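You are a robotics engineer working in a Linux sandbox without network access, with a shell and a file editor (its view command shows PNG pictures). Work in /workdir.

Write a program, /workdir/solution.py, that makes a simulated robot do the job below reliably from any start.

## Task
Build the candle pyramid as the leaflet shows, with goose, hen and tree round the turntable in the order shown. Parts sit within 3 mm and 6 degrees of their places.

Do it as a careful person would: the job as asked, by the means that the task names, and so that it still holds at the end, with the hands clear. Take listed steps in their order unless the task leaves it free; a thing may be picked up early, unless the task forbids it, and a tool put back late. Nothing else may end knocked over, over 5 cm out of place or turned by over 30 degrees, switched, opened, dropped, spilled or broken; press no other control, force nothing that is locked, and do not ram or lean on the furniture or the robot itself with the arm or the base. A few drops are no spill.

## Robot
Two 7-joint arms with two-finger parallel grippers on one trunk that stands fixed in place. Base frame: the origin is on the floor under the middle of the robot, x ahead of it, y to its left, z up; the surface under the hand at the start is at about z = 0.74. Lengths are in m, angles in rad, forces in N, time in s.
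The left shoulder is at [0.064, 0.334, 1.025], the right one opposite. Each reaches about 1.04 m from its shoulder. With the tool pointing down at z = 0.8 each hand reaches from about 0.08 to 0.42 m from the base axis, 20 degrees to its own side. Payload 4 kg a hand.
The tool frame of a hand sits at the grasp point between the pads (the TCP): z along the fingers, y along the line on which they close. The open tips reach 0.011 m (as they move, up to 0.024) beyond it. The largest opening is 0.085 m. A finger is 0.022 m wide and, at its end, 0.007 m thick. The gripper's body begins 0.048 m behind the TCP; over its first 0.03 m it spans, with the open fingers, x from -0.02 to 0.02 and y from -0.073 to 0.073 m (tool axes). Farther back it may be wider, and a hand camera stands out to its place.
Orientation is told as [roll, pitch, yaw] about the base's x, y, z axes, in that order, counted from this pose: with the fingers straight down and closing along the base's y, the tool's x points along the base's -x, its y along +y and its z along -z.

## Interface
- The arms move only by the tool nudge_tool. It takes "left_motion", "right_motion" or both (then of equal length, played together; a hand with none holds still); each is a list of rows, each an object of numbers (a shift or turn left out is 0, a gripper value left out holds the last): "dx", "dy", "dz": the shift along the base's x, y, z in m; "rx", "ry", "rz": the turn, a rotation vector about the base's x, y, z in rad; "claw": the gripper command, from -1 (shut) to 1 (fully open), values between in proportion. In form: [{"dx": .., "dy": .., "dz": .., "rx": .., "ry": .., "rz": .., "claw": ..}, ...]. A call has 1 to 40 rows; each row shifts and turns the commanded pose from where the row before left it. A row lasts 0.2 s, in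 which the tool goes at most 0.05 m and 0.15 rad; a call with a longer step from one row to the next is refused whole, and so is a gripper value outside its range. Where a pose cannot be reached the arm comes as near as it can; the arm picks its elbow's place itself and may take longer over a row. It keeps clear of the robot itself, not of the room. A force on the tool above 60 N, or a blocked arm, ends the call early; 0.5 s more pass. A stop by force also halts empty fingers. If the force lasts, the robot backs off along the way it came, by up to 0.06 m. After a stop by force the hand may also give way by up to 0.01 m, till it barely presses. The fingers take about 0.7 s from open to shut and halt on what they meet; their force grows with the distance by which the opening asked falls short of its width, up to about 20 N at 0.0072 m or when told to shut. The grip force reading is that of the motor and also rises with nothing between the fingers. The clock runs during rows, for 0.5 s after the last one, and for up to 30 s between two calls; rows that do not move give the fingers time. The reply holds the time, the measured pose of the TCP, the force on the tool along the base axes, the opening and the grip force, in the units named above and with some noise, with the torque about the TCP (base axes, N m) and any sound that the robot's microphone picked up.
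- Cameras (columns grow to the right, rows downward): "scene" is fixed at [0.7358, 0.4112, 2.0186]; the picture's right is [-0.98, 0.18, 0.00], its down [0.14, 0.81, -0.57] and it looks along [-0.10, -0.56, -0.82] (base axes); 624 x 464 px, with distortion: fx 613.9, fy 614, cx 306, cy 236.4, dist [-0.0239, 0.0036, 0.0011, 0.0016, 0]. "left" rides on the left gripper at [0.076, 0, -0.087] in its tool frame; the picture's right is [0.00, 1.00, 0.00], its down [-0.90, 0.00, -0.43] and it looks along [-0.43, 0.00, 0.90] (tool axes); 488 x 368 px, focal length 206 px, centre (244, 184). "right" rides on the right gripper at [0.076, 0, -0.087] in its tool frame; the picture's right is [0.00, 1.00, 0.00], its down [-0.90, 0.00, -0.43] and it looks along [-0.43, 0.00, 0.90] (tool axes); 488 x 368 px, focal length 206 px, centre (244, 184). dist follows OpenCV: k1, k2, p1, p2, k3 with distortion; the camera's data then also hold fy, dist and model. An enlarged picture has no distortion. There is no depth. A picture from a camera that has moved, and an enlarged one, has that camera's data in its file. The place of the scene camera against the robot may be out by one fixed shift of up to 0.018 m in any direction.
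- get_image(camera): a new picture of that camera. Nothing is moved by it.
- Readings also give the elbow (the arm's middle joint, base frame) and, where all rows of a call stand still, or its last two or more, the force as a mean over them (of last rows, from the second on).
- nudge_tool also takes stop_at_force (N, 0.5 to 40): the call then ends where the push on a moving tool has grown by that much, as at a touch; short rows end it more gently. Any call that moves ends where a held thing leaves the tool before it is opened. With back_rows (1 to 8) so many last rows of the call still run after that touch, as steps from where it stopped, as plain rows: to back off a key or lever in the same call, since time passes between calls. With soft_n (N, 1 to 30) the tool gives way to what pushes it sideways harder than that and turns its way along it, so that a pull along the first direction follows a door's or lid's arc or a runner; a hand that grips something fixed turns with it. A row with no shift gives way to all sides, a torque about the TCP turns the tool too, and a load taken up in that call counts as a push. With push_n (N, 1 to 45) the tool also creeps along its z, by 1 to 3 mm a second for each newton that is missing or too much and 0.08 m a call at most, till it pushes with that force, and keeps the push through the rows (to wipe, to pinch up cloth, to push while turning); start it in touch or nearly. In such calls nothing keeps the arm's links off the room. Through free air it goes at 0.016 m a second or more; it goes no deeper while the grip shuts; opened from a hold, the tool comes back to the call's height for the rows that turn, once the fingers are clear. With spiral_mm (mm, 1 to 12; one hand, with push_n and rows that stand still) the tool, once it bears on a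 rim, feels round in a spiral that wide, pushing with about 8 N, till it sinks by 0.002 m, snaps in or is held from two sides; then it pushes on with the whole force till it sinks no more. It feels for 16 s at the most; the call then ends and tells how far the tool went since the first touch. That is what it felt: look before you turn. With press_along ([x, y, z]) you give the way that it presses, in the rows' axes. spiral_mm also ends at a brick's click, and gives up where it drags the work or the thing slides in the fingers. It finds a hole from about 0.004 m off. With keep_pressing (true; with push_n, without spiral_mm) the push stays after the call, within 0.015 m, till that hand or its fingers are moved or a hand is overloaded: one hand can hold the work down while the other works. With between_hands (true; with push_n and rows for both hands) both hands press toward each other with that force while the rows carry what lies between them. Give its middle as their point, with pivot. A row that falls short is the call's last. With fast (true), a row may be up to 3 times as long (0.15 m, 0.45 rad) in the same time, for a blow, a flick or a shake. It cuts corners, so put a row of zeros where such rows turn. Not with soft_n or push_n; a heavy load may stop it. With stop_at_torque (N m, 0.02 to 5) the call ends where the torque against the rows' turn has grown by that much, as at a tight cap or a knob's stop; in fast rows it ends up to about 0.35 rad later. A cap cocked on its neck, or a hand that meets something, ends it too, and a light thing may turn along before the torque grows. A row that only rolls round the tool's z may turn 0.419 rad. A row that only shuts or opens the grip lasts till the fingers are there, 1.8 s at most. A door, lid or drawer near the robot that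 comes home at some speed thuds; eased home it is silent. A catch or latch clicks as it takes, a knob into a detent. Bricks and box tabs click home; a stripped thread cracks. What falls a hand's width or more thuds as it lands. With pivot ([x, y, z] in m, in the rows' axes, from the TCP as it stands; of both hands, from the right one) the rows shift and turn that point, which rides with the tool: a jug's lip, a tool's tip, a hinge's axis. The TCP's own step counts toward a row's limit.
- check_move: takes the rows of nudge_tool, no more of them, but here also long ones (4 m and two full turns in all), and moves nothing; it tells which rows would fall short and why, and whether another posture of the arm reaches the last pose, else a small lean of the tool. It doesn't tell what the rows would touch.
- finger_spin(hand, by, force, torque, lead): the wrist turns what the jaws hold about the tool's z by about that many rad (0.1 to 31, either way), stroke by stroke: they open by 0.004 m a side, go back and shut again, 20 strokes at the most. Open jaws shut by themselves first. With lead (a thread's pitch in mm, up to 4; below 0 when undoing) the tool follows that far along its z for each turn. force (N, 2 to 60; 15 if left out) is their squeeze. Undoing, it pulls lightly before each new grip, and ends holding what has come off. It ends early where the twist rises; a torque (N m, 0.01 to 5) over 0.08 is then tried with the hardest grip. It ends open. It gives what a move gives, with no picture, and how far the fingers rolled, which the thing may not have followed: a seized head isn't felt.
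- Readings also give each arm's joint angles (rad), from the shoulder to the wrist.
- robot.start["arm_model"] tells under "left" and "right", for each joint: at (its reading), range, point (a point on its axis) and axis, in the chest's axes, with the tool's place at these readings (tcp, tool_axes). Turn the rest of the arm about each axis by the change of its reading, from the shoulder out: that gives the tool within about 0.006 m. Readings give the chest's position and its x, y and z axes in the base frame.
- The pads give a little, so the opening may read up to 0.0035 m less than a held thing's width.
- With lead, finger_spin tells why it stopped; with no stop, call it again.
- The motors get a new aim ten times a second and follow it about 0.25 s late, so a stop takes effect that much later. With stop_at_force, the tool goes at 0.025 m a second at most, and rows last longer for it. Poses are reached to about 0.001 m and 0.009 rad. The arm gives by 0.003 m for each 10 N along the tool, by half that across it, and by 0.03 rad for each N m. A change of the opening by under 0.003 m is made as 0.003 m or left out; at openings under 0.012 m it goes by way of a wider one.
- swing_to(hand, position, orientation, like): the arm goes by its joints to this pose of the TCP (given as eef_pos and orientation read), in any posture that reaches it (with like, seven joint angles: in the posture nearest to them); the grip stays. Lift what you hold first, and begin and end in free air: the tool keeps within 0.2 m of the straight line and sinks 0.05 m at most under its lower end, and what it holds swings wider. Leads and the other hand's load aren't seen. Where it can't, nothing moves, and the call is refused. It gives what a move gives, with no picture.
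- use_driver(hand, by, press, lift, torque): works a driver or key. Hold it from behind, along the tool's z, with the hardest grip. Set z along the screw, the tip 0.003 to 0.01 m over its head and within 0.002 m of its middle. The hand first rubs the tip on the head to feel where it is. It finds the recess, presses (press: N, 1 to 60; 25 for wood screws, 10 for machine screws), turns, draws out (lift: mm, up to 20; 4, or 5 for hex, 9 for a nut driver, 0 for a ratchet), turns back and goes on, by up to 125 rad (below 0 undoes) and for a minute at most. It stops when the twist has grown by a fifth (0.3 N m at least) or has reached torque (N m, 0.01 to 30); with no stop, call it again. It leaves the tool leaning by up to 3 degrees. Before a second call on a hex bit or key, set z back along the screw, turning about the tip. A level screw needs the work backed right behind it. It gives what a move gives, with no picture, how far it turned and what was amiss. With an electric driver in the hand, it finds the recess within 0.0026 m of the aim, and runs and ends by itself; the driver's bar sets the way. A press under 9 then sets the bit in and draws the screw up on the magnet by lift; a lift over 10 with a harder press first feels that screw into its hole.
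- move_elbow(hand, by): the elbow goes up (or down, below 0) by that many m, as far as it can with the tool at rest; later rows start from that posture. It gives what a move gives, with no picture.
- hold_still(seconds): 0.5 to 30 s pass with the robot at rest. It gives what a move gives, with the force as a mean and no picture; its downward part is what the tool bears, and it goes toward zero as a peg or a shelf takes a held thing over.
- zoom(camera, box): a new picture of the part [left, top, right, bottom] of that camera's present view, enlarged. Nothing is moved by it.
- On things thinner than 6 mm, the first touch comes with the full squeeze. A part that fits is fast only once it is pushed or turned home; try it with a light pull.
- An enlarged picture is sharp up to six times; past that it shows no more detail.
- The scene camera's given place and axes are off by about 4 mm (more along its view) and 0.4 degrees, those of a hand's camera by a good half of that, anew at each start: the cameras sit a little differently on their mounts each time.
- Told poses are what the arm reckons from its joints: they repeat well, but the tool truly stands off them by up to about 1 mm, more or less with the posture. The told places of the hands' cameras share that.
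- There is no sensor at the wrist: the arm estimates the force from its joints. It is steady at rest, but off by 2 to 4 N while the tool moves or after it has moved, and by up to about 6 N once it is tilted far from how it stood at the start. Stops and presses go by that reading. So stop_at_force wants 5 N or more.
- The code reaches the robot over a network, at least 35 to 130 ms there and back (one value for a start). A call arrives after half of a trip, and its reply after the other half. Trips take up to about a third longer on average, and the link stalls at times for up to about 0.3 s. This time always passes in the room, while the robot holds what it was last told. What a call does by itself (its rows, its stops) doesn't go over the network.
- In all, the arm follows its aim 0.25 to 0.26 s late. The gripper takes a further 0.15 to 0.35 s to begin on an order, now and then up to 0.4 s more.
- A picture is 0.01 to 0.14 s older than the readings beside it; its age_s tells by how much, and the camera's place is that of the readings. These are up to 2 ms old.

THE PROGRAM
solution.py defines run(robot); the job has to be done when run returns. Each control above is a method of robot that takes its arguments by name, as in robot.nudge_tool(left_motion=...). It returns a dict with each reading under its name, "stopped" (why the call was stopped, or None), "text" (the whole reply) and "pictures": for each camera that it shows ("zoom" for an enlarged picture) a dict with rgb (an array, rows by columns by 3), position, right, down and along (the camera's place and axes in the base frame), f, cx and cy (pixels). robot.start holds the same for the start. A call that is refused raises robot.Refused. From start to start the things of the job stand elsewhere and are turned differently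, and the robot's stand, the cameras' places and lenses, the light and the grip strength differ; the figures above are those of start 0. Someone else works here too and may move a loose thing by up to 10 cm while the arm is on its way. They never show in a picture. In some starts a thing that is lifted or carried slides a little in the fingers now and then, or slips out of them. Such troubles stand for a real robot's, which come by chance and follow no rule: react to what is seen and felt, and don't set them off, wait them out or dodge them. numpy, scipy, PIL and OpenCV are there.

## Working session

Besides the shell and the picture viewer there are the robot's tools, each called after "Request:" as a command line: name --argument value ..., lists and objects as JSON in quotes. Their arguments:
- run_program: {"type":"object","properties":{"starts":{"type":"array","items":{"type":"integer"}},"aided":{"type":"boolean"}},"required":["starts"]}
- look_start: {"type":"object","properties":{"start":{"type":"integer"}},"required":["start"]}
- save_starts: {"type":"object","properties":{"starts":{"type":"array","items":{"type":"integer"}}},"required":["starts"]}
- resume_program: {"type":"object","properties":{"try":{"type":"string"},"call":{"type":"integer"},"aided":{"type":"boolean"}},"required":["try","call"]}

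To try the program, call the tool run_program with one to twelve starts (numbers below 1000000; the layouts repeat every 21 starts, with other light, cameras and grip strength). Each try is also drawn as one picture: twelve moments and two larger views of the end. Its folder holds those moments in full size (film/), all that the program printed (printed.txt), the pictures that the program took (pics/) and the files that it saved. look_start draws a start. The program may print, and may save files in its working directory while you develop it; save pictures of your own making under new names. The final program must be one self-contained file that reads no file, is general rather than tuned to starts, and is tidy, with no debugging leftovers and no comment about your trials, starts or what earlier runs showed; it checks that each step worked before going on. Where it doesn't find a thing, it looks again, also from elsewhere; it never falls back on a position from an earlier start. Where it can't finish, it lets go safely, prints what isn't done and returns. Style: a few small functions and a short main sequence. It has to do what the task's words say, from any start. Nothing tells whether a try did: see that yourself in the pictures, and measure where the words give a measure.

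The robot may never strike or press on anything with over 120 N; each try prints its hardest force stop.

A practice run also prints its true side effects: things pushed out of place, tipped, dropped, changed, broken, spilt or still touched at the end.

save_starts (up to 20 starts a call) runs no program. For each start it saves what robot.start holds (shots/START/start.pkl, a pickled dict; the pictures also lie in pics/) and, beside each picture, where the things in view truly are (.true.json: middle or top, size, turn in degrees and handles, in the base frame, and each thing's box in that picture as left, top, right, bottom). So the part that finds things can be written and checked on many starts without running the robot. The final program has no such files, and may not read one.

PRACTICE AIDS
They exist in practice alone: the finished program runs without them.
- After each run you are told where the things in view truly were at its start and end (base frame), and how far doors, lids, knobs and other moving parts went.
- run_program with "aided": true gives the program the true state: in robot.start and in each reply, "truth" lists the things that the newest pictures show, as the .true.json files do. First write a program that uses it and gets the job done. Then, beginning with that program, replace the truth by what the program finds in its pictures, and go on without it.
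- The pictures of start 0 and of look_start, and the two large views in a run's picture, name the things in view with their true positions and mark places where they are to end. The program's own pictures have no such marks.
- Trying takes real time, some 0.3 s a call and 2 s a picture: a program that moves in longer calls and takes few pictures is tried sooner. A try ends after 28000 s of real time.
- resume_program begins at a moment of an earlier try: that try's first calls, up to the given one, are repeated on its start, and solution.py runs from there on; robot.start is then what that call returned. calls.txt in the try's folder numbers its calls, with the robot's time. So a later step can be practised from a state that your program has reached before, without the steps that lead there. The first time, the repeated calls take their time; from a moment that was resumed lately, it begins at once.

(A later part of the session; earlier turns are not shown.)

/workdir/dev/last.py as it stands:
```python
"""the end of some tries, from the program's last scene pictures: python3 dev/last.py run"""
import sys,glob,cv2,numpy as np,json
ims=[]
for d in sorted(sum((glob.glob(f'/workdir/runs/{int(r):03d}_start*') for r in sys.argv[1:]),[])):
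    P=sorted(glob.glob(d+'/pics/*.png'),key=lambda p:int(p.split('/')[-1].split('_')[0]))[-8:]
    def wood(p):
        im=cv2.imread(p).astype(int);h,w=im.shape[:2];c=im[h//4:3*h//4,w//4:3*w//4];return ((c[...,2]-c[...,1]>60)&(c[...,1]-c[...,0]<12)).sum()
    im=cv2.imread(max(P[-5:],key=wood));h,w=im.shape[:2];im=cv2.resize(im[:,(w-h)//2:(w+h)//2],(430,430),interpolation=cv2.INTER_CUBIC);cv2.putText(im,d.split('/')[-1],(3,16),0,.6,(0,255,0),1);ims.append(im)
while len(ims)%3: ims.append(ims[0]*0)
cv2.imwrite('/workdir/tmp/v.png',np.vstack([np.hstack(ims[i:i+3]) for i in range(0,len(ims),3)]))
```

Request:
run_program --starts '[30,39,21]'

```text
start 30: the program ran to its end; ended at 1275 s after 870 calls; force stops 0; side effects: none; picture: runs/022_start30/film.png
truly, at the start (base frame, m): pyramid base middle [0.629, -0.416, 0.764], turned -135.0 degrees; turned column middle [0.744, -0.142, 0.82], turned -139.0 degrees; pyramid candle middle [0.705, -0.096, 0.791], turned -139.0 degrees; turned column middle [0.702, -0.178, 0.82], turned -139.0 degrees; pyramid candle middle [0.663, -0.132, 0.791], turned -139.0 degrees; turned column middle [0.661, -0.214, 0.82], turned -139.0 degrees; pyramid candle middle [0.622, -0.168, 0.791], turned -139.0 degrees; pyramid turntable middle [0.836, 0.041, 0.822], turned 54.0 degrees; wooden goose middle [0.526, -0.306, 0.765], turned 49.0 degrees; wooden hen middle [0.215, -0.651, 0.759], turned -112.0 degrees; wooden apple tree middle [0.253, -0.601, 0.765], turned -70.0 degrees; pyramid yoke middle [0.895, -0.28, 0.749], turned 92.0 degrees; vane hub middle [0.396, -0.37, 0.767], turned -25.0 degrees; pyramid vane middle [0.493, -0.522, 0.772], turned -39.0 degrees; pyramid vane middle [0.554,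 -0.686, 0.751], turned -136.0 degrees; pyramid vane middle [0.424, -0.608, 0.772], turned -39.0 degrees
truly, at the end (base frame, m): pyramid base middle [0.629, -0.416, 0.764], turned -135.0 degrees; turned column middle [0.648, -0.345, 0.837], turned -138.0 degrees; pyramid candle middle [0.719, -0.392, 0.809], turned -143.0 degrees; turned column middle [0.557, -0.435, 0.837], turned -147.0 degrees; pyramid candle middle [0.563, -0.349, 0.809], turned -156.0 degrees; turned column middle [0.681, -0.469, 0.837], turned -28.0 degrees; pyramid candle middle [0.604, -0.507, 0.809], turned 173.0 degrees; pyramid turntable middle [0.629, -0.416, 0.853], turned 13.0 degrees; wooden goose middle [0.655, -0.394, 0.818], turned 133.0 degrees; wooden hen middle [0.597, -0.404, 0.812], turned -108.0 degrees; wooden apple tree middle [0.637, -0.449, 0.818], turned -17.0 degrees; pyramid yoke middle [0.61, -0.421, 0.895], turned 105.0 degrees; vane hub middle [0.629, -0.416, 0.946], turned 82.0 degrees; pyramid vane middle [0.686, -0.46, 0.944], turned -38.0 degrees; pyramid vane middle [0.695, -0.389, 0.944], turned 22.0 degrees; pyramid vane middle [0.562, -0.444, 0.944], turned -158.0 degrees
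Setback: the column slipped out of the right hand.
Setback: the candle slipped out of the right hand.
undone []

start 39: the program ran to its end; ended at 2145 s after 1239 calls; force stops 0; side effects: none; picture: runs/022_start39/film.png
truly, at the start (base frame, m): pyramid base middle [0.704, 0.107, 0.764], turned -86.0 degrees; turned column middle [0.639, 0.392, 0.82], turned -96.0 degrees; pyramid candle middle [0.579, 0.398, 0.791], turned -96.0 degrees; turned column middle [0.633, 0.337, 0.82], turned -96.0 degrees; pyramid candle middle [0.573, 0.343, 0.791], turned -96.0 degrees; turned column middle [0.627, 0.282, 0.82], turned -96.0 degrees; pyramid candle middle [0.568, 0.288, 0.791], turned -96.0 degrees; pyramid turntable middle [0.858, 0.547, 0.819], turned -143.0 degrees; wooden goose middle [0.563, -0.16, 0.765], turned -137.0 degrees; wooden hen middle [0.83, -0.14, 0.759], turned -77.0 degrees; wooden apple tree middle [0.842, -0.249, 0.765], turned 72.0 degrees; pyramid yoke middle [0.994, 0.257, 0.746], turned -173.0 degrees; vane hub middle [0.595, -0.3, 0.767], turned -90.0 degrees; pyramid vane middle [0.732, -0.06, 0.772], turned 5.0 degrees; pyramid vane middle [0.634, -0.187, 0.751], turned 49.0 degrees; pyramid vane middle [0.742, -0.17, 0.772], turned 5.0 degrees
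truly, at the end (base frame, m): pyramid base middle [0.704, 0.107, 0.764], turned -86.0 degrees; turned column middle [0.662, 0.168, 0.837], turned -73.0 degrees; pyramid candle middle [0.742, 0.192, 0.81], turned -28.0 degrees; turned column middle [0.778, 0.113, 0.837], turned -104.0 degrees; pyramid candle middle [0.61, 0.1, 0.809], turned -71.0 degrees; turned column middle [0.672, 0.04, 0.837], turned -100.0 degrees; pyramid candle middle [0.757, 0.029, 0.809], turned -106.0 degrees; pyramid turntable middle [0.704, 0.107, 0.853], turned -153.0 degrees; wooden goose middle [0.685, 0.08, 0.818], turned -35.0 degrees; wooden hen middle [0.737, 0.103, 0.812], turned 85.0 degrees; wooden apple tree middle [0.689, 0.136, 0.818], turned 83.0 degrees; pyramid yoke middle [0.696, 0.089, 0.895], turned 154.0 degrees; vane hub middle [0.704, 0.107, 0.946], turned -91.0 degrees; pyramid vane middle [0.701, 0.035, 0.945], turned -93.0 degrees; pyramid vane middle [0.641, 0.072, 0.944], turned -151.0 degrees; pyramid vane middle [0.767, 0.142, 0.944], turned 29.0 degrees
Setback: the tree slipped out of the right hand.
Setback: no way was found to bring a tree to its place.
Setback: no way was found to bring a tree to its place.
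Setback: no way was found to bring a tree to its place.
Setback: no way was found to bring a tree to its place.
Setback: the yoke slipped out of the left hand.
Setback: the candle slipped out of the left hand.
Setback: the vane slipped out of the left hand.
Setback: no way was found to bring a vane to its place.
undone []

start 21: the program ran to its end; ended at 1637 s after 1146 calls; force stops 0; side effects: none; picture: runs/022_start21/film.png
truly, at the start (base frame, m): pyramid base middle [0.651, -0.438, 0.764], turned -135.0 degrees; turned column middle [0.807, -0.207, 0.82], turned -145.0 degrees; pyramid candle middle [0.773, -0.158, 0.791], turned -145.0 degrees; turned column middle [0.762, -0.239, 0.82], turned -145.0 degrees; pyramid candle middle [0.728, -0.19, 0.791], turned -145.0 degrees; turned column middle [0.717, -0.271, 0.82], turned -145.0 degrees; pyramid candle middle [0.683, -0.222, 0.791], turned -145.0 degrees; pyramid turntable middle [0.775, -0.058, 0.824], turned 57.0 degrees; wooden goose middle [0.602, -0.255, 0.765], turned -17.0 degrees; wooden hen middle [0.374, -0.461, 0.759], turned -136.0 degrees; wooden apple tree middle [0.456, -0.474, 0.765], turned -94.0 degrees; pyramid yoke middle [0.988, -0.32, 0.747], turned -60.0 degrees; vane hub middle [0.296, -0.545, 0.767], turned -100.0 degrees; pyramid vane middle [0.579, -0.609, 0.753], turned 117.0 degrees; pyramid vane middle [0.697, -0.627, 0.751], turned 29.0 degrees; pyramid vane middle [0.24, -0.654, 0.751], turned -154.0 degrees
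truly, at the end (base frame, m): pyramid base middle [0.651, -0.438, 0.764], turned -135.0 degrees; turned column middle [0.703, -0.49, 0.837], turned -59.0 degrees; pyramid candle middle [0.584, -0.372, 0.809], turned 168.0 degrees; turned column middle [0.579, -0.457, 0.837], turned 152.0 degrees; pyramid candle middle [0.627, -0.529, 0.809], turned -152.0 degrees; turned column middle [0.67, -0.367, 0.837], turned -159.0 degrees; pyramid candle middle [0.741, -0.414, 0.809], turned -150.0 degrees; pyramid turntable middle [0.651, -0.438, 0.853], turned 50.0 degrees; wooden goose middle [0.676, -0.461, 0.818], turned 50.0 degrees; wooden hen middle [0.658, -0.405, 0.812], turned 170.0 degrees; wooden apple tree middle [0.619, -0.45, 0.818], turned 39.0 degrees; pyramid yoke middle [0.664, -0.452, 0.895], turned -135.0 degrees; vane hub middle [0.65, -0.438, 0.946], turned -60.0 degrees; pyramid vane middle [0.615, -0.501, 0.944], turned -120.0 degrees; pyramid vane middle [0.578, -0.439, 0.944], turned -180.0 degrees; pyramid vane middle [0.688, -0.377, 0.945], turned 58.0 degrees
Setback: the hen slipped out of the right hand.
Setback: no way was found to bring a hen to its place.
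Setback: no way was found to bring a hen to its place.
Setback: the column slipped out of the right hand.
Setback: no way was found to bring a hen to its place.
Setback: the vane slipped out of the right hand.
Setback: the left hand did not get its hold on the vane.
Setback: the left hand did not get its hold on the vane.
Setback: no way was found for the left arm.
Setback: no way was found for the left arm.
undone []
```

```bash
cd /workdir; export OPENBLAS_NUM_THREADS=1; for s in 30 39 21; do echo "== $s"; grep -E "trouble|review|EXP|pushed|found|vanes .* [1-5]$" runs/022_start$s/notes.txt | awk '$1>70' | sed -E 's/ v[0-9,]+//' | cut -c1-140; done; timeout 200 python3 dev/last.py 22
```

```text
== 30
79 t=90 c=20 found stand(0.77) 0.3468
79 t=90 c=27 found rack(0.71) 0.34
79 t=90 c=43 found yoke(0.91) 0.2203
79 t=90 c=48 found turntable(0.77) 0.1559
79 t=90 c=51 found hub(0.93) 0.3098
79 t=90 c=53 found tree(0.92) 0.2985
79 t=90 c=56 found hen(0.88) 0.2499
79 t=90 c=59 found goose(0.88) 0.2873
79 t=90 c=61 found block(0.85) 0.3356
79 t=90 c=64 found tripod(0.85) 0.1087
79 t=90 c=67 found vane(0.88) 0.3902
79 t=90 c=69 found vane(0.92) 0.2709
227 t=334 c=128 EXP drop column(0.74)
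232 t=342 c=128 trouble the column slipped out of the right hand
242 t=350 c=129 review [column]
254 t=374 c=136 found column(0.81) 0.3671
329 t=479 c=153 pushed column(0.81) [-0.0704 -0.0381 -0.    ] [ 0.3717  0.2011 -0.9063]
339 t=486 c=154 review [column]
351 t=506 c=160 found column(0.85) 0.3912
377 t=576 c=172 pushed column(0.79) [-0.081   0.1017 -0.    ] [ 0.1613 -0.2024 -0.9659]
387 t=582 c=174 review [column]
399 t=605 c=180 found column(0.80) 0.3726
475 t=729 c=205 EXP drop candle(0.92)
480 t=736 c=205 trouble the candle slipped out of the right hand
489 t=741 c=206 review [candle]
870 t=1274 c=279 review []
== 39
77 t=87 c=17 found stand(0.79) 0.3789
77 t=87 c=23 found rack(0.72) 0.3522
77 t=87 c=41 found yoke(0.92) 0.3412
77 t=87 c=46 found turntable(0.26) 0.09622
77 t=87 c=50 found hub(0.93) 0.3535
77 t=87 c=53 found tree(0.96) 0.2668
77 t=87 c=56 found hen(0.90) 0.2076
77 t=87 c=59 found goose(0.89) 0.3121
77 t=87 c=62 found block(0.85) 0.3603
77 t=87 c=65 found tripod(0.85) 0.3324
77 t=87 c=68 found vane(0.96) 0.366
77 t=87 c=72 found vane(0.90) 0.3747
77 t=87 c=76 found vane(0.87) 0.3451
77 t=87 c=81 found vane(0.81) 0.3811
77 t=87 c=92 found turntable(0.81) 0.7581
192 t=315 c=145 EXP drop tree(0.92)
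197 t=324 c=145 trouble the tree slipped out of the right hand
209 t=335 c=146 review [tree]
224 t=372 c=150 found tree(0.87) 0.2161
224 t=372 c=152 trouble no way was found to bring a tree to its place
235 t=380 c=153 review []
241 t=408 c=164 pushed tree(0.87) [0.0637 0.0396 0.    ] [ 0.4613 -0.4431 -0.7687]
254 t=416 c=165 review [tree]
266 t=443 c=168 found tree(0.89) 0.189
266 t=443 c=170 trouble no way was found to bring a tree to its place
277 t=450 c=171 review []
284 t=484 c=184 pushed tree(0.89) [-0.0702 -0.0265  0.    ] [ 0.393  -0.6575 -0.6428]
297 t=492 c=185 review [tree]
309 t=526 c=190 found tree(0.93) 0.2706
309 t=526 c=194 trouble no way was found to bring a tree to its place
320 t=537 c=195 review []
326 t=571 c=213 pushed tree(0.93) [-0.0553 -0.0507  0.    ] [ 0.6486 -0.2332 -0.7245]
338 t=579 c=214 review [tree]
352 t=610 c=218 found tree(0.88) 0.2613
352 t=610 c=222 trouble no way was found to bring a tree to its place
363 t=620 c=223 review []
371 t=659 c=242 pushed tree(0.88) [-0.0336 -0.0671  0.    ] [ 0.5274  0.1524 -0.8359]
384 t=669 c=243 review [tree]
397 t=700 c=247 found tree(0.86) 0.3626
578 t=982 c=304 trouble the yoke slipped out of the left hand
590 t=994 c=306 review [yoke]
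606 t=1033 c=311 found yoke(0.97) 0.4327
648 t=1102 c=319 EXP drop candle(0.89)
653 t=1110 c=319 trouble the candle slipped out of the left hand
664 t=1119 c=320 review [candle]
676 t=1149 c=325 found candle(0.83) 0.1714
864 t=1462 c=413 EXP drop vane(0.87)
869 t=1470 c=413 trouble the vane slipped out of the left hand
879 t=1486 c=414 review [vane]
891 t=1512 c=420 found vane(0.35) 0.06831
891 t=1512 c=426 found vane(0.78) 0.4814
1122 t=1923 c=517 trouble no way was found to bring a vane to its place
1143 t=1957 c=522 review []
1150 t=1986 c=527 pushed vane(0.78) [ 0.0629 -0.0409  0.    ] [ 0.4537 -0.6811 -0.5746]
1159 t=1994 c=528 review [vane]
1172 t=2027 c=536 found vane(0.77) 0.09254
1239 t=2144 c=554 review []
== 21
85 t=88 c=18 found stand(0.71) 0.3391
85 t=88 c=26 found rack(0.66) 0.3204
85 t=88 c=43 found yoke(0.89) 0.2201
85 t=88 c=46 found turntable(0.85) 0.2606
85 t=88 c=48 found hub(0.95) 0.3541
85 t=88 c=51 found tree(0.86) 0.2561
85 t=88 c=54 found hen(0.82) 0.2429
85 t=88 c=58 found goose(0.88) 0.3324
85 t=88 c=62 found block(0.20) 0.035
85 t=88 c=66 found tripod(0.25) -0.04297
85 t=88 c=69 found vane(0.89) 0.4109
85 t=88 c=72 found vane(0.93) 0.3988
85 t=88 c=75 found vane(0.82) 0.376
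85 t=88 c=79 found vane(0.78) 0.3978
85 t=88 c=82 found vane(0.86) 0.3053
85 t=88 c=86 found vane(0.87) 0.1512
85 t=88 c=98 found block(0.85) 0.2723
85 t=88 c=109 found tripod(0.83) 0.6827
176 t=265 c=152 EXP drop hen(0.86)
181 t=274 c=152 trouble the hen slipped out of the right hand
194 t=285 c=153 review [hen]
206 t=313 c=159 found hen(0.79) 0.2013
206 t=313 c=160 trouble no way was found to bring a hen to its place
218 t=319 c=161 review []
225 t=343 c=163 pushed hen(0.79) [0.058  0.0476 0.    ] [ 0.1701 -0.0086 -0.9854]
239 t=350 c=164 review [hen]
250 t=370 c=168 found hen(0.86) 0.2385
250 t=370 c=169 trouble no way was found to bring a hen to its place
262 t=376 c=170 review []
272 t=396 c=178 EXP drop column(0.71)
277 t=403 c=178 trouble the column slipped out of the right hand
289 t=407 c=179 review [column]
307 t=447 c=185 pushed hen(0.86) [-0.0388 -0.0229  0.    ] [ 0.2043  0.1583 -0.966 ]
321 t=454 c=186 review [hen]
333 t=478 c=191 found hen(0.80) 0.2154
333 t=478 c=192 trouble no way was found to bring a hen to its place
345 t=485 c=193 review []
351 t=501 c=196 pushed hen(0.80) [ 0.0441 -0.009   0.    ] [ 0.125   0.5032 -0.8551]
365 t=508 c=197 review [hen]
374 t=530 c=205 found hen(0.81) 0.2023
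747 t=1028 c=289 EXP drop vane(0.79)
752 t=1035 c=289 trouble the vane slipped out of the right hand
764 t=1048 c=290 review [vane]
778 t=1089 c=305 found vane(0.82) 0.112
853 t=1190 c=317 trouble the left hand did not get its hold on the vane
864 t=1201 c=319 review []
876 t=1226 c=323 trouble the left hand did not get its hold on the vane
887 t=1234 c=325 review [vane]
905 t=1280 c=337 found vane(0.79) 0.1167
907 t=1291 c=343 trouble no way was found for the left arm
917 t=1297 c=344 review []
919 t=1303 c=351 trouble no way was found for the left arm
929 t=1310 c=352 review [vane]
940 t=1338 c=362 found vane(0.40) 0.1361
940 t=1338 c=368 found vane(0.91) 0.6599
1146 t=1637 c=407 review []
```

View /workdir/tmp/v.png

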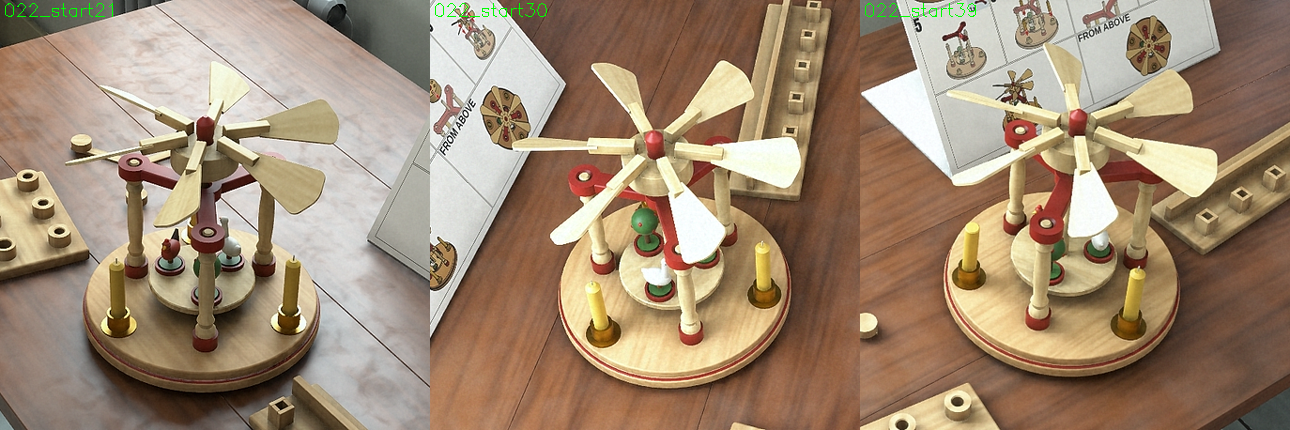

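```bash
cd /workdir && ls && wc -l src/*.py && cat dev/build.py && cat dev/head.txt
```

```text
__pycache__
dev
kin_probe.py
notes.txt
pics
runs
shots
solution.py
src
start0
tmp
tools.py
    93 src/a_math.py
   129 src/b_solid.py
   117 src/c_shapes.py
   118 src/d_view.py
    93 src/e_fit.py
   384 src/f_find.py
   174 src/g_arm.py
    99 src/h_path.py
   277 src/i_grasp.py
   249 src/j_rig.py
   611 src/k_task.py
   278 src/l_survey.py
    72 src/m_main.py
  2694 total
"""src/*.py -> tmp/final.py (self-contained, notes stripped); with 'install' also to solution.py"""
import ast,glob,sys,shutil
head=open('/workdir/dev/head.txt').read()
text=head+''.join(open(f).read() for f in sorted(glob.glob('/workdir/src/*.py')))
tree=ast.parse(text);drop=set()
for n in ast.walk(tree):
    if isinstance(n,ast.Expr) and isinstance(n.value,ast.Call) and isinstance(n.value.func,ast.Attribute) and n.value.func.attr=='note': drop|=set(range(n.lineno,n.end_lineno+1))
    if isinstance(n,ast.FunctionDef) and n.name=='note': drop|=set(range(n.lineno,n.end_lineno+2))
text=''.join(l for i,l in enumerate(text.splitlines(True),1) if i not in drop)
tree=ast.parse(text)
loads={n.id for n in ast.walk(tree) if isinstance(n,ast.Name) and isinstance(n.ctx,ast.Load)}|{n.attr for n in ast.walk(tree) if isinstance(n,ast.Attribute) and isinstance(n.ctx,ast.Load)}
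for n in ast.walk(tree):
    if isinstance(n,(ast.FunctionDef,ast.ClassDef)) and n.name not in loads|{'run'} and not n.name.startswith('__'): print('unused def',n.name)
    if isinstance(n,ast.Attribute) and isinstance(n.ctx,ast.Store) and n.attr not in loads: print('unused attribute',n.attr,n.lineno)
    if isinstance(n,ast.FunctionDef):
        used={m.id for m in ast.walk(n) if isinstance(m,ast.Name) and isinstance(m.ctx,ast.Load)}
        made={m.id for m in ast.walk(n) if isinstance(m,ast.Name) and isinstance(m.ctx,ast.Store)}|{a.arg for a in n.args.args}
        if made-used-{'_','self'}: print('unused in',n.name,made-used-{'_','self'})
for n in tree.body:
    if isinstance(n,ast.Assign):
        for m in ast.walk(n):
            if isinstance(m,ast.Name) and isinstance(m.ctx,ast.Store) and m.id not in loads: print('unused name',m.id)
open('/workdir/tmp/final.py','w').write(text);print(len(text.splitlines()),'lines; longest',max(map(len,text.splitlines())))
if 'install' in sys.argv: shutil.copy('/workdir/tmp/final.py','/workdir/solution.py')
"""Build the candle pyramid with two arms.

The kit is known by its shapes. It is found in the pictures by colour and fitted to their edges, which also corrects
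the cameras. Each part is then picked, passed to the other hand if it has to be, lined up with its seat in close
pictures of both, lowered home and looked at again. After any setback, and at the end, everything is looked over.
The main sequence is at the foot of this file.
"""
```

```bash
cd /workdir && cat src/m_main.py
```

```text
# ---------------------------------------------------------------- the job

def undone(rig):
    """The leaflet's steps that are not done, in their order."""
    return [kind for kind in STEPS if sum(bool(thing.seat) for thing in all_of(rig, kind)) < KIT[kind]]


def due(rig):
    """The steps to work on: any that have come undone since they were finished, and the one that the work has reached."""
    reached = max([STEPS.index(thing.kind) for thing in rig.things if thing.seat], default=0)
    return undone(rig)[:1 + sum(STEPS.index(kind) < reached for kind in undone(rig))]


def advance(rig):
    """Do the next action towards the first step that is due; parts that it would hem in are moved away first."""
    kinds, holder = due(rig), rig.holder()
    if holder and (holder.held.kind not in kinds or holder.held.failures > 2 and CHANCE.random() < 0.5):
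        return set_down(rig, holder)
    later = [t for t in rig.things if t.kind in undone(rig)[len(kinds):] and not t.seat and t.failures < 3]
    rescues = (recover(rig, [part]) for part in later if not holder and rig.setbacks < 4 and hemmed_in(rig, part))
    plans = (plan(rig, kind) for kind in ([holder.held.kind] if holder else kinds))
    if not (action := next(filter(None, itertools.chain(rescues, plans)), None)):
        for part in all_of(rig, kinds[0]):
            part.failures += 1
        raise Trouble(f"no way was found to bring a {kinds[0]} to its place")
    action()


def build(rig):
    """Work through the steps, looking everything over after each setback and at the end."""
    unsure, most, actions = False, 0, 0
    while actions + 3 * rig.setbacks < PATIENCE:
        try:
            if not rig.things:
                survey(rig)
            elif unsure or rig.leads or not undone(rig):
                review(rig)
                if not undone(rig):
                    return
            unsure, actions = False, actions + 1
            advance(rig)
        except Trouble as trouble:
            print(f"Setback: {trouble}.")
            rig.note("trouble", trouble)
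            unsure, rig.headroom, rig.setbacks = True, 0, rig.setbacks + 1
            if rig.part:
                rig.part.failures += 1
        if (seated := sum(bool(thing.seat) for thing in rig.things)) > most:
            most, actions, rig.setbacks = seated, 0, 0


def withdraw(rig):
    """Lay down whatever is still held and draw both hands back."""
    for arm in rig.arms:
        for _ in range(3):
            try:
                if arm.held:
                    set_down(rig, arm)
                rig.park(arm)
                break
            except Trouble as trouble:
                print(f"Setback: {trouble}.")


def run(robot):
    rig = Rig(robot)
    build(rig)
    if undone(rig):
        withdraw(rig)
    print("Not done: " + ", ".join(undone(rig)) if undone(rig) else "The pyramid is built.")
```

```bash
cd /workdir && grep -n "class Evidence" -A48 src/f_find.py; python3 dev/n.py 22 21 845 935 | cut -c1-200 | head -70
```

```text
156:class Evidence:
157-    """What some pictures tell by their colours, apart from the things that are known already."""
158-
159-    def __init__(self, views, things, table):
160-        self.views, self.things, self.table = views, things, table
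161-        self.votes = [votes_of(view, things, table) for view in views]
162-        self.ground = np.full((800, 800), table.height)
163-        for thing in things:
164-            if thing.kind in ("base", "stand", "rack") or thing.kind == "turntable" and thing.seat:
165-                points = apply(thing.T, thing.shape.skin[thing.shape.skin[:, 2] < 0.05, :3])
166-                np.maximum.at(self.ground, self.under(points), points[:, 2] - MM)
167-
168-    @staticmethod
169-    def under(points):
170-        cells = (points[..., :2] / (4 * MM) + 400).astype(int).clip(0, 799)
171-        return cells[..., 0], cells[..., 1]
172-
173-    def lift(self, kind, poses):
174-        """How far a kind in each of these poses hovers over the table and the flat things on it."""
175-        hull = SHAPES[kind].hull
176-        points = apply(poses, np.vstack([hull[::len(hull) // 40 + 1], probes_of(kind)[0][0][:30]]))
177-        return (points[..., 2] - self.ground[self.under(points)]).min(1)
178-
179-    def lenses(self, k, poses):
180-        """For each pose, the matrix that takes points riding with it to one view's padded pixels times their depth."""
181-        view = self.views[k]
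182-        lens = np.array([[view.f, 0, view.centre[0] + 1.5], [0, view.f, view.centre[1] + 1.5], [0, 0, 1]])
183-        return np.float32(lens @ inv(view.T)[:3] @ poses)
184-
185-    def look_up(self, k, maps, x, y, depth, layers):
186-        scale = 1 / np.maximum(depth, np.float32(MM))
187-        x, y = ((v * scale).clip(0, size + 1).astype(np.int32) for v, size in zip((x, y), self.views[k].size.tolist()))
188-        return maps.ravel().take((y * maps.shape[1] + x) * maps.shape[2] + layers) * np.float32(0.01)
189-
190-    def read(self, k, poses, points, colours):
191-        """The votes of one view on points, with their colours, that ride with each of these poses."""
192-        points = np.c_[points, np.ones(len(points))].T.astype(np.float32)
193-        return self.look_up(k, self.votes[k], *self.lenses(k, poses).transpose(1, 0, 2) @ points, colours)
194-
195-    def in_view(self, k, kind, poses):
196-        """Which of these poses of a kind one view shows, and from which of WAYS."""
197-        view, middles = self.views[k], poses[:, :3, :3] @ SHAPES[kind].middle + poses[:, :3, 3]
198-        i = np.nonzero(view.shows(view.project(middles)[0], -20))[0]
199-        return i, (np.einsum("ij,ijk->ik", view.T[:3, 3] - middles[i], poses[i, :3, :3]) @ WAYS.T).argmax(1)
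200-
201-    def at(self, points, colour, least=-1):
202-        """The pictures' mean vote on a colour at these points; weak where few of them can tell."""
203-        votes = np.vstack([self.read(k, np.eye(4)[None], points, colour) for k in range(len(self.views))])
204-        return np.maximum(votes, least).sum(0) / ((votes != 0).sum(0) + 0.3 * len(self.views) ** 0.5)
847 locate vane(0.80) v396,397 0 [-0.5 0.8 0.0 | 0.2 -0.8 -0.1]
850 closed None 0 0.0078
853 trouble the left hand did not get its hold on the vane
864 locate hub(0.85) v402 0 [0.5 -0.4 0.1 | 0.0 -0.2 0.0]
864 vanes hub(0.85) [800.0 -830.0 -590.0 | -30.9 39.5 -30.4] [0 4] 0
864 review v398,399,400,401,402,403,404,405 []
864 plan vane 5.396 left [133 34] [0.0078 0.0102] 0
870 locate vane(0.78) v406,407 1 [-0.2 0.4 0.3 | 0.2 -0.6 0.1]
873 closed None 0 0.0078
876 trouble the left hand did not get its hold on the vane
887 locate hub(0.87) v412 0 [0.1 0.0 -0.0 | -0.0 -0.0 -0.1]
887 vanes hub(0.87) [770.0 -840.0 -650.0 | -32.1 38.4 -32.1] [0 4] 0
887 review v408,409,410,411,412,413,414,415 [vane]
891 refused
897 refused
905 seat vane(0.21) [0 0 0 0.2213] [-8.5 6.9 4.6 | -1.3 -0.2 0.9]
905 slot vane(0.32) 0.2919 [19.4 29.6 26.6 | 48.7 2.6 -43.6]
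905 slot vane(0.41) 0.3934 [8.0 -0.6 12.4 | 39.3 37.4 -9.1]
905 slot vane(0.37) 0.364 [12.3 4.1 11.0 | 26.9 45.3 7.9]
905 slot vane(0.37) 0.3436 [-9.9 -10.4 33.4 | 31.2 53.1 -2.0]
905 slot vane(0.34) 0.3295 [-0.8 1.0 18.2 | 26.7 33.6 23.0]
905 slot vane(0.33) 0.309 [-23.2 1.5 17.1 | 18.2 26.9 22.7]
905 found vane(0.79) 0.1167
905 plan vane 5.109 left [133 22] [0.0078 0.0102] 0
907 trouble no way was found for the left arm
917 locate hub(0.86) v425 0 [0.1 0.0 -0.0 | 0.0 -0.0 0.0]
917 vanes hub(0.86) [780.0 -830.0 -590.0 | -32.1 40.7 -32.7] [0 4] 0
917 review v421,422,423,424,425,426,427,428 []
917 plan vane 5.852 left [134 34] [0.0078 0.0102] 0
919 trouble no way was found for the left arm
929 locate hub(0.86) v433 0 [0.0 0.0 -0.0 | 0.0 -0.0 -0.0]
929 vanes hub(0.86) [790.0 -840.0 -600.0 | -31.5 39.5 -30.9] [0 4] 0
929 review v429,430,431,432,433,434,435,436 [vane]
929 refused
```

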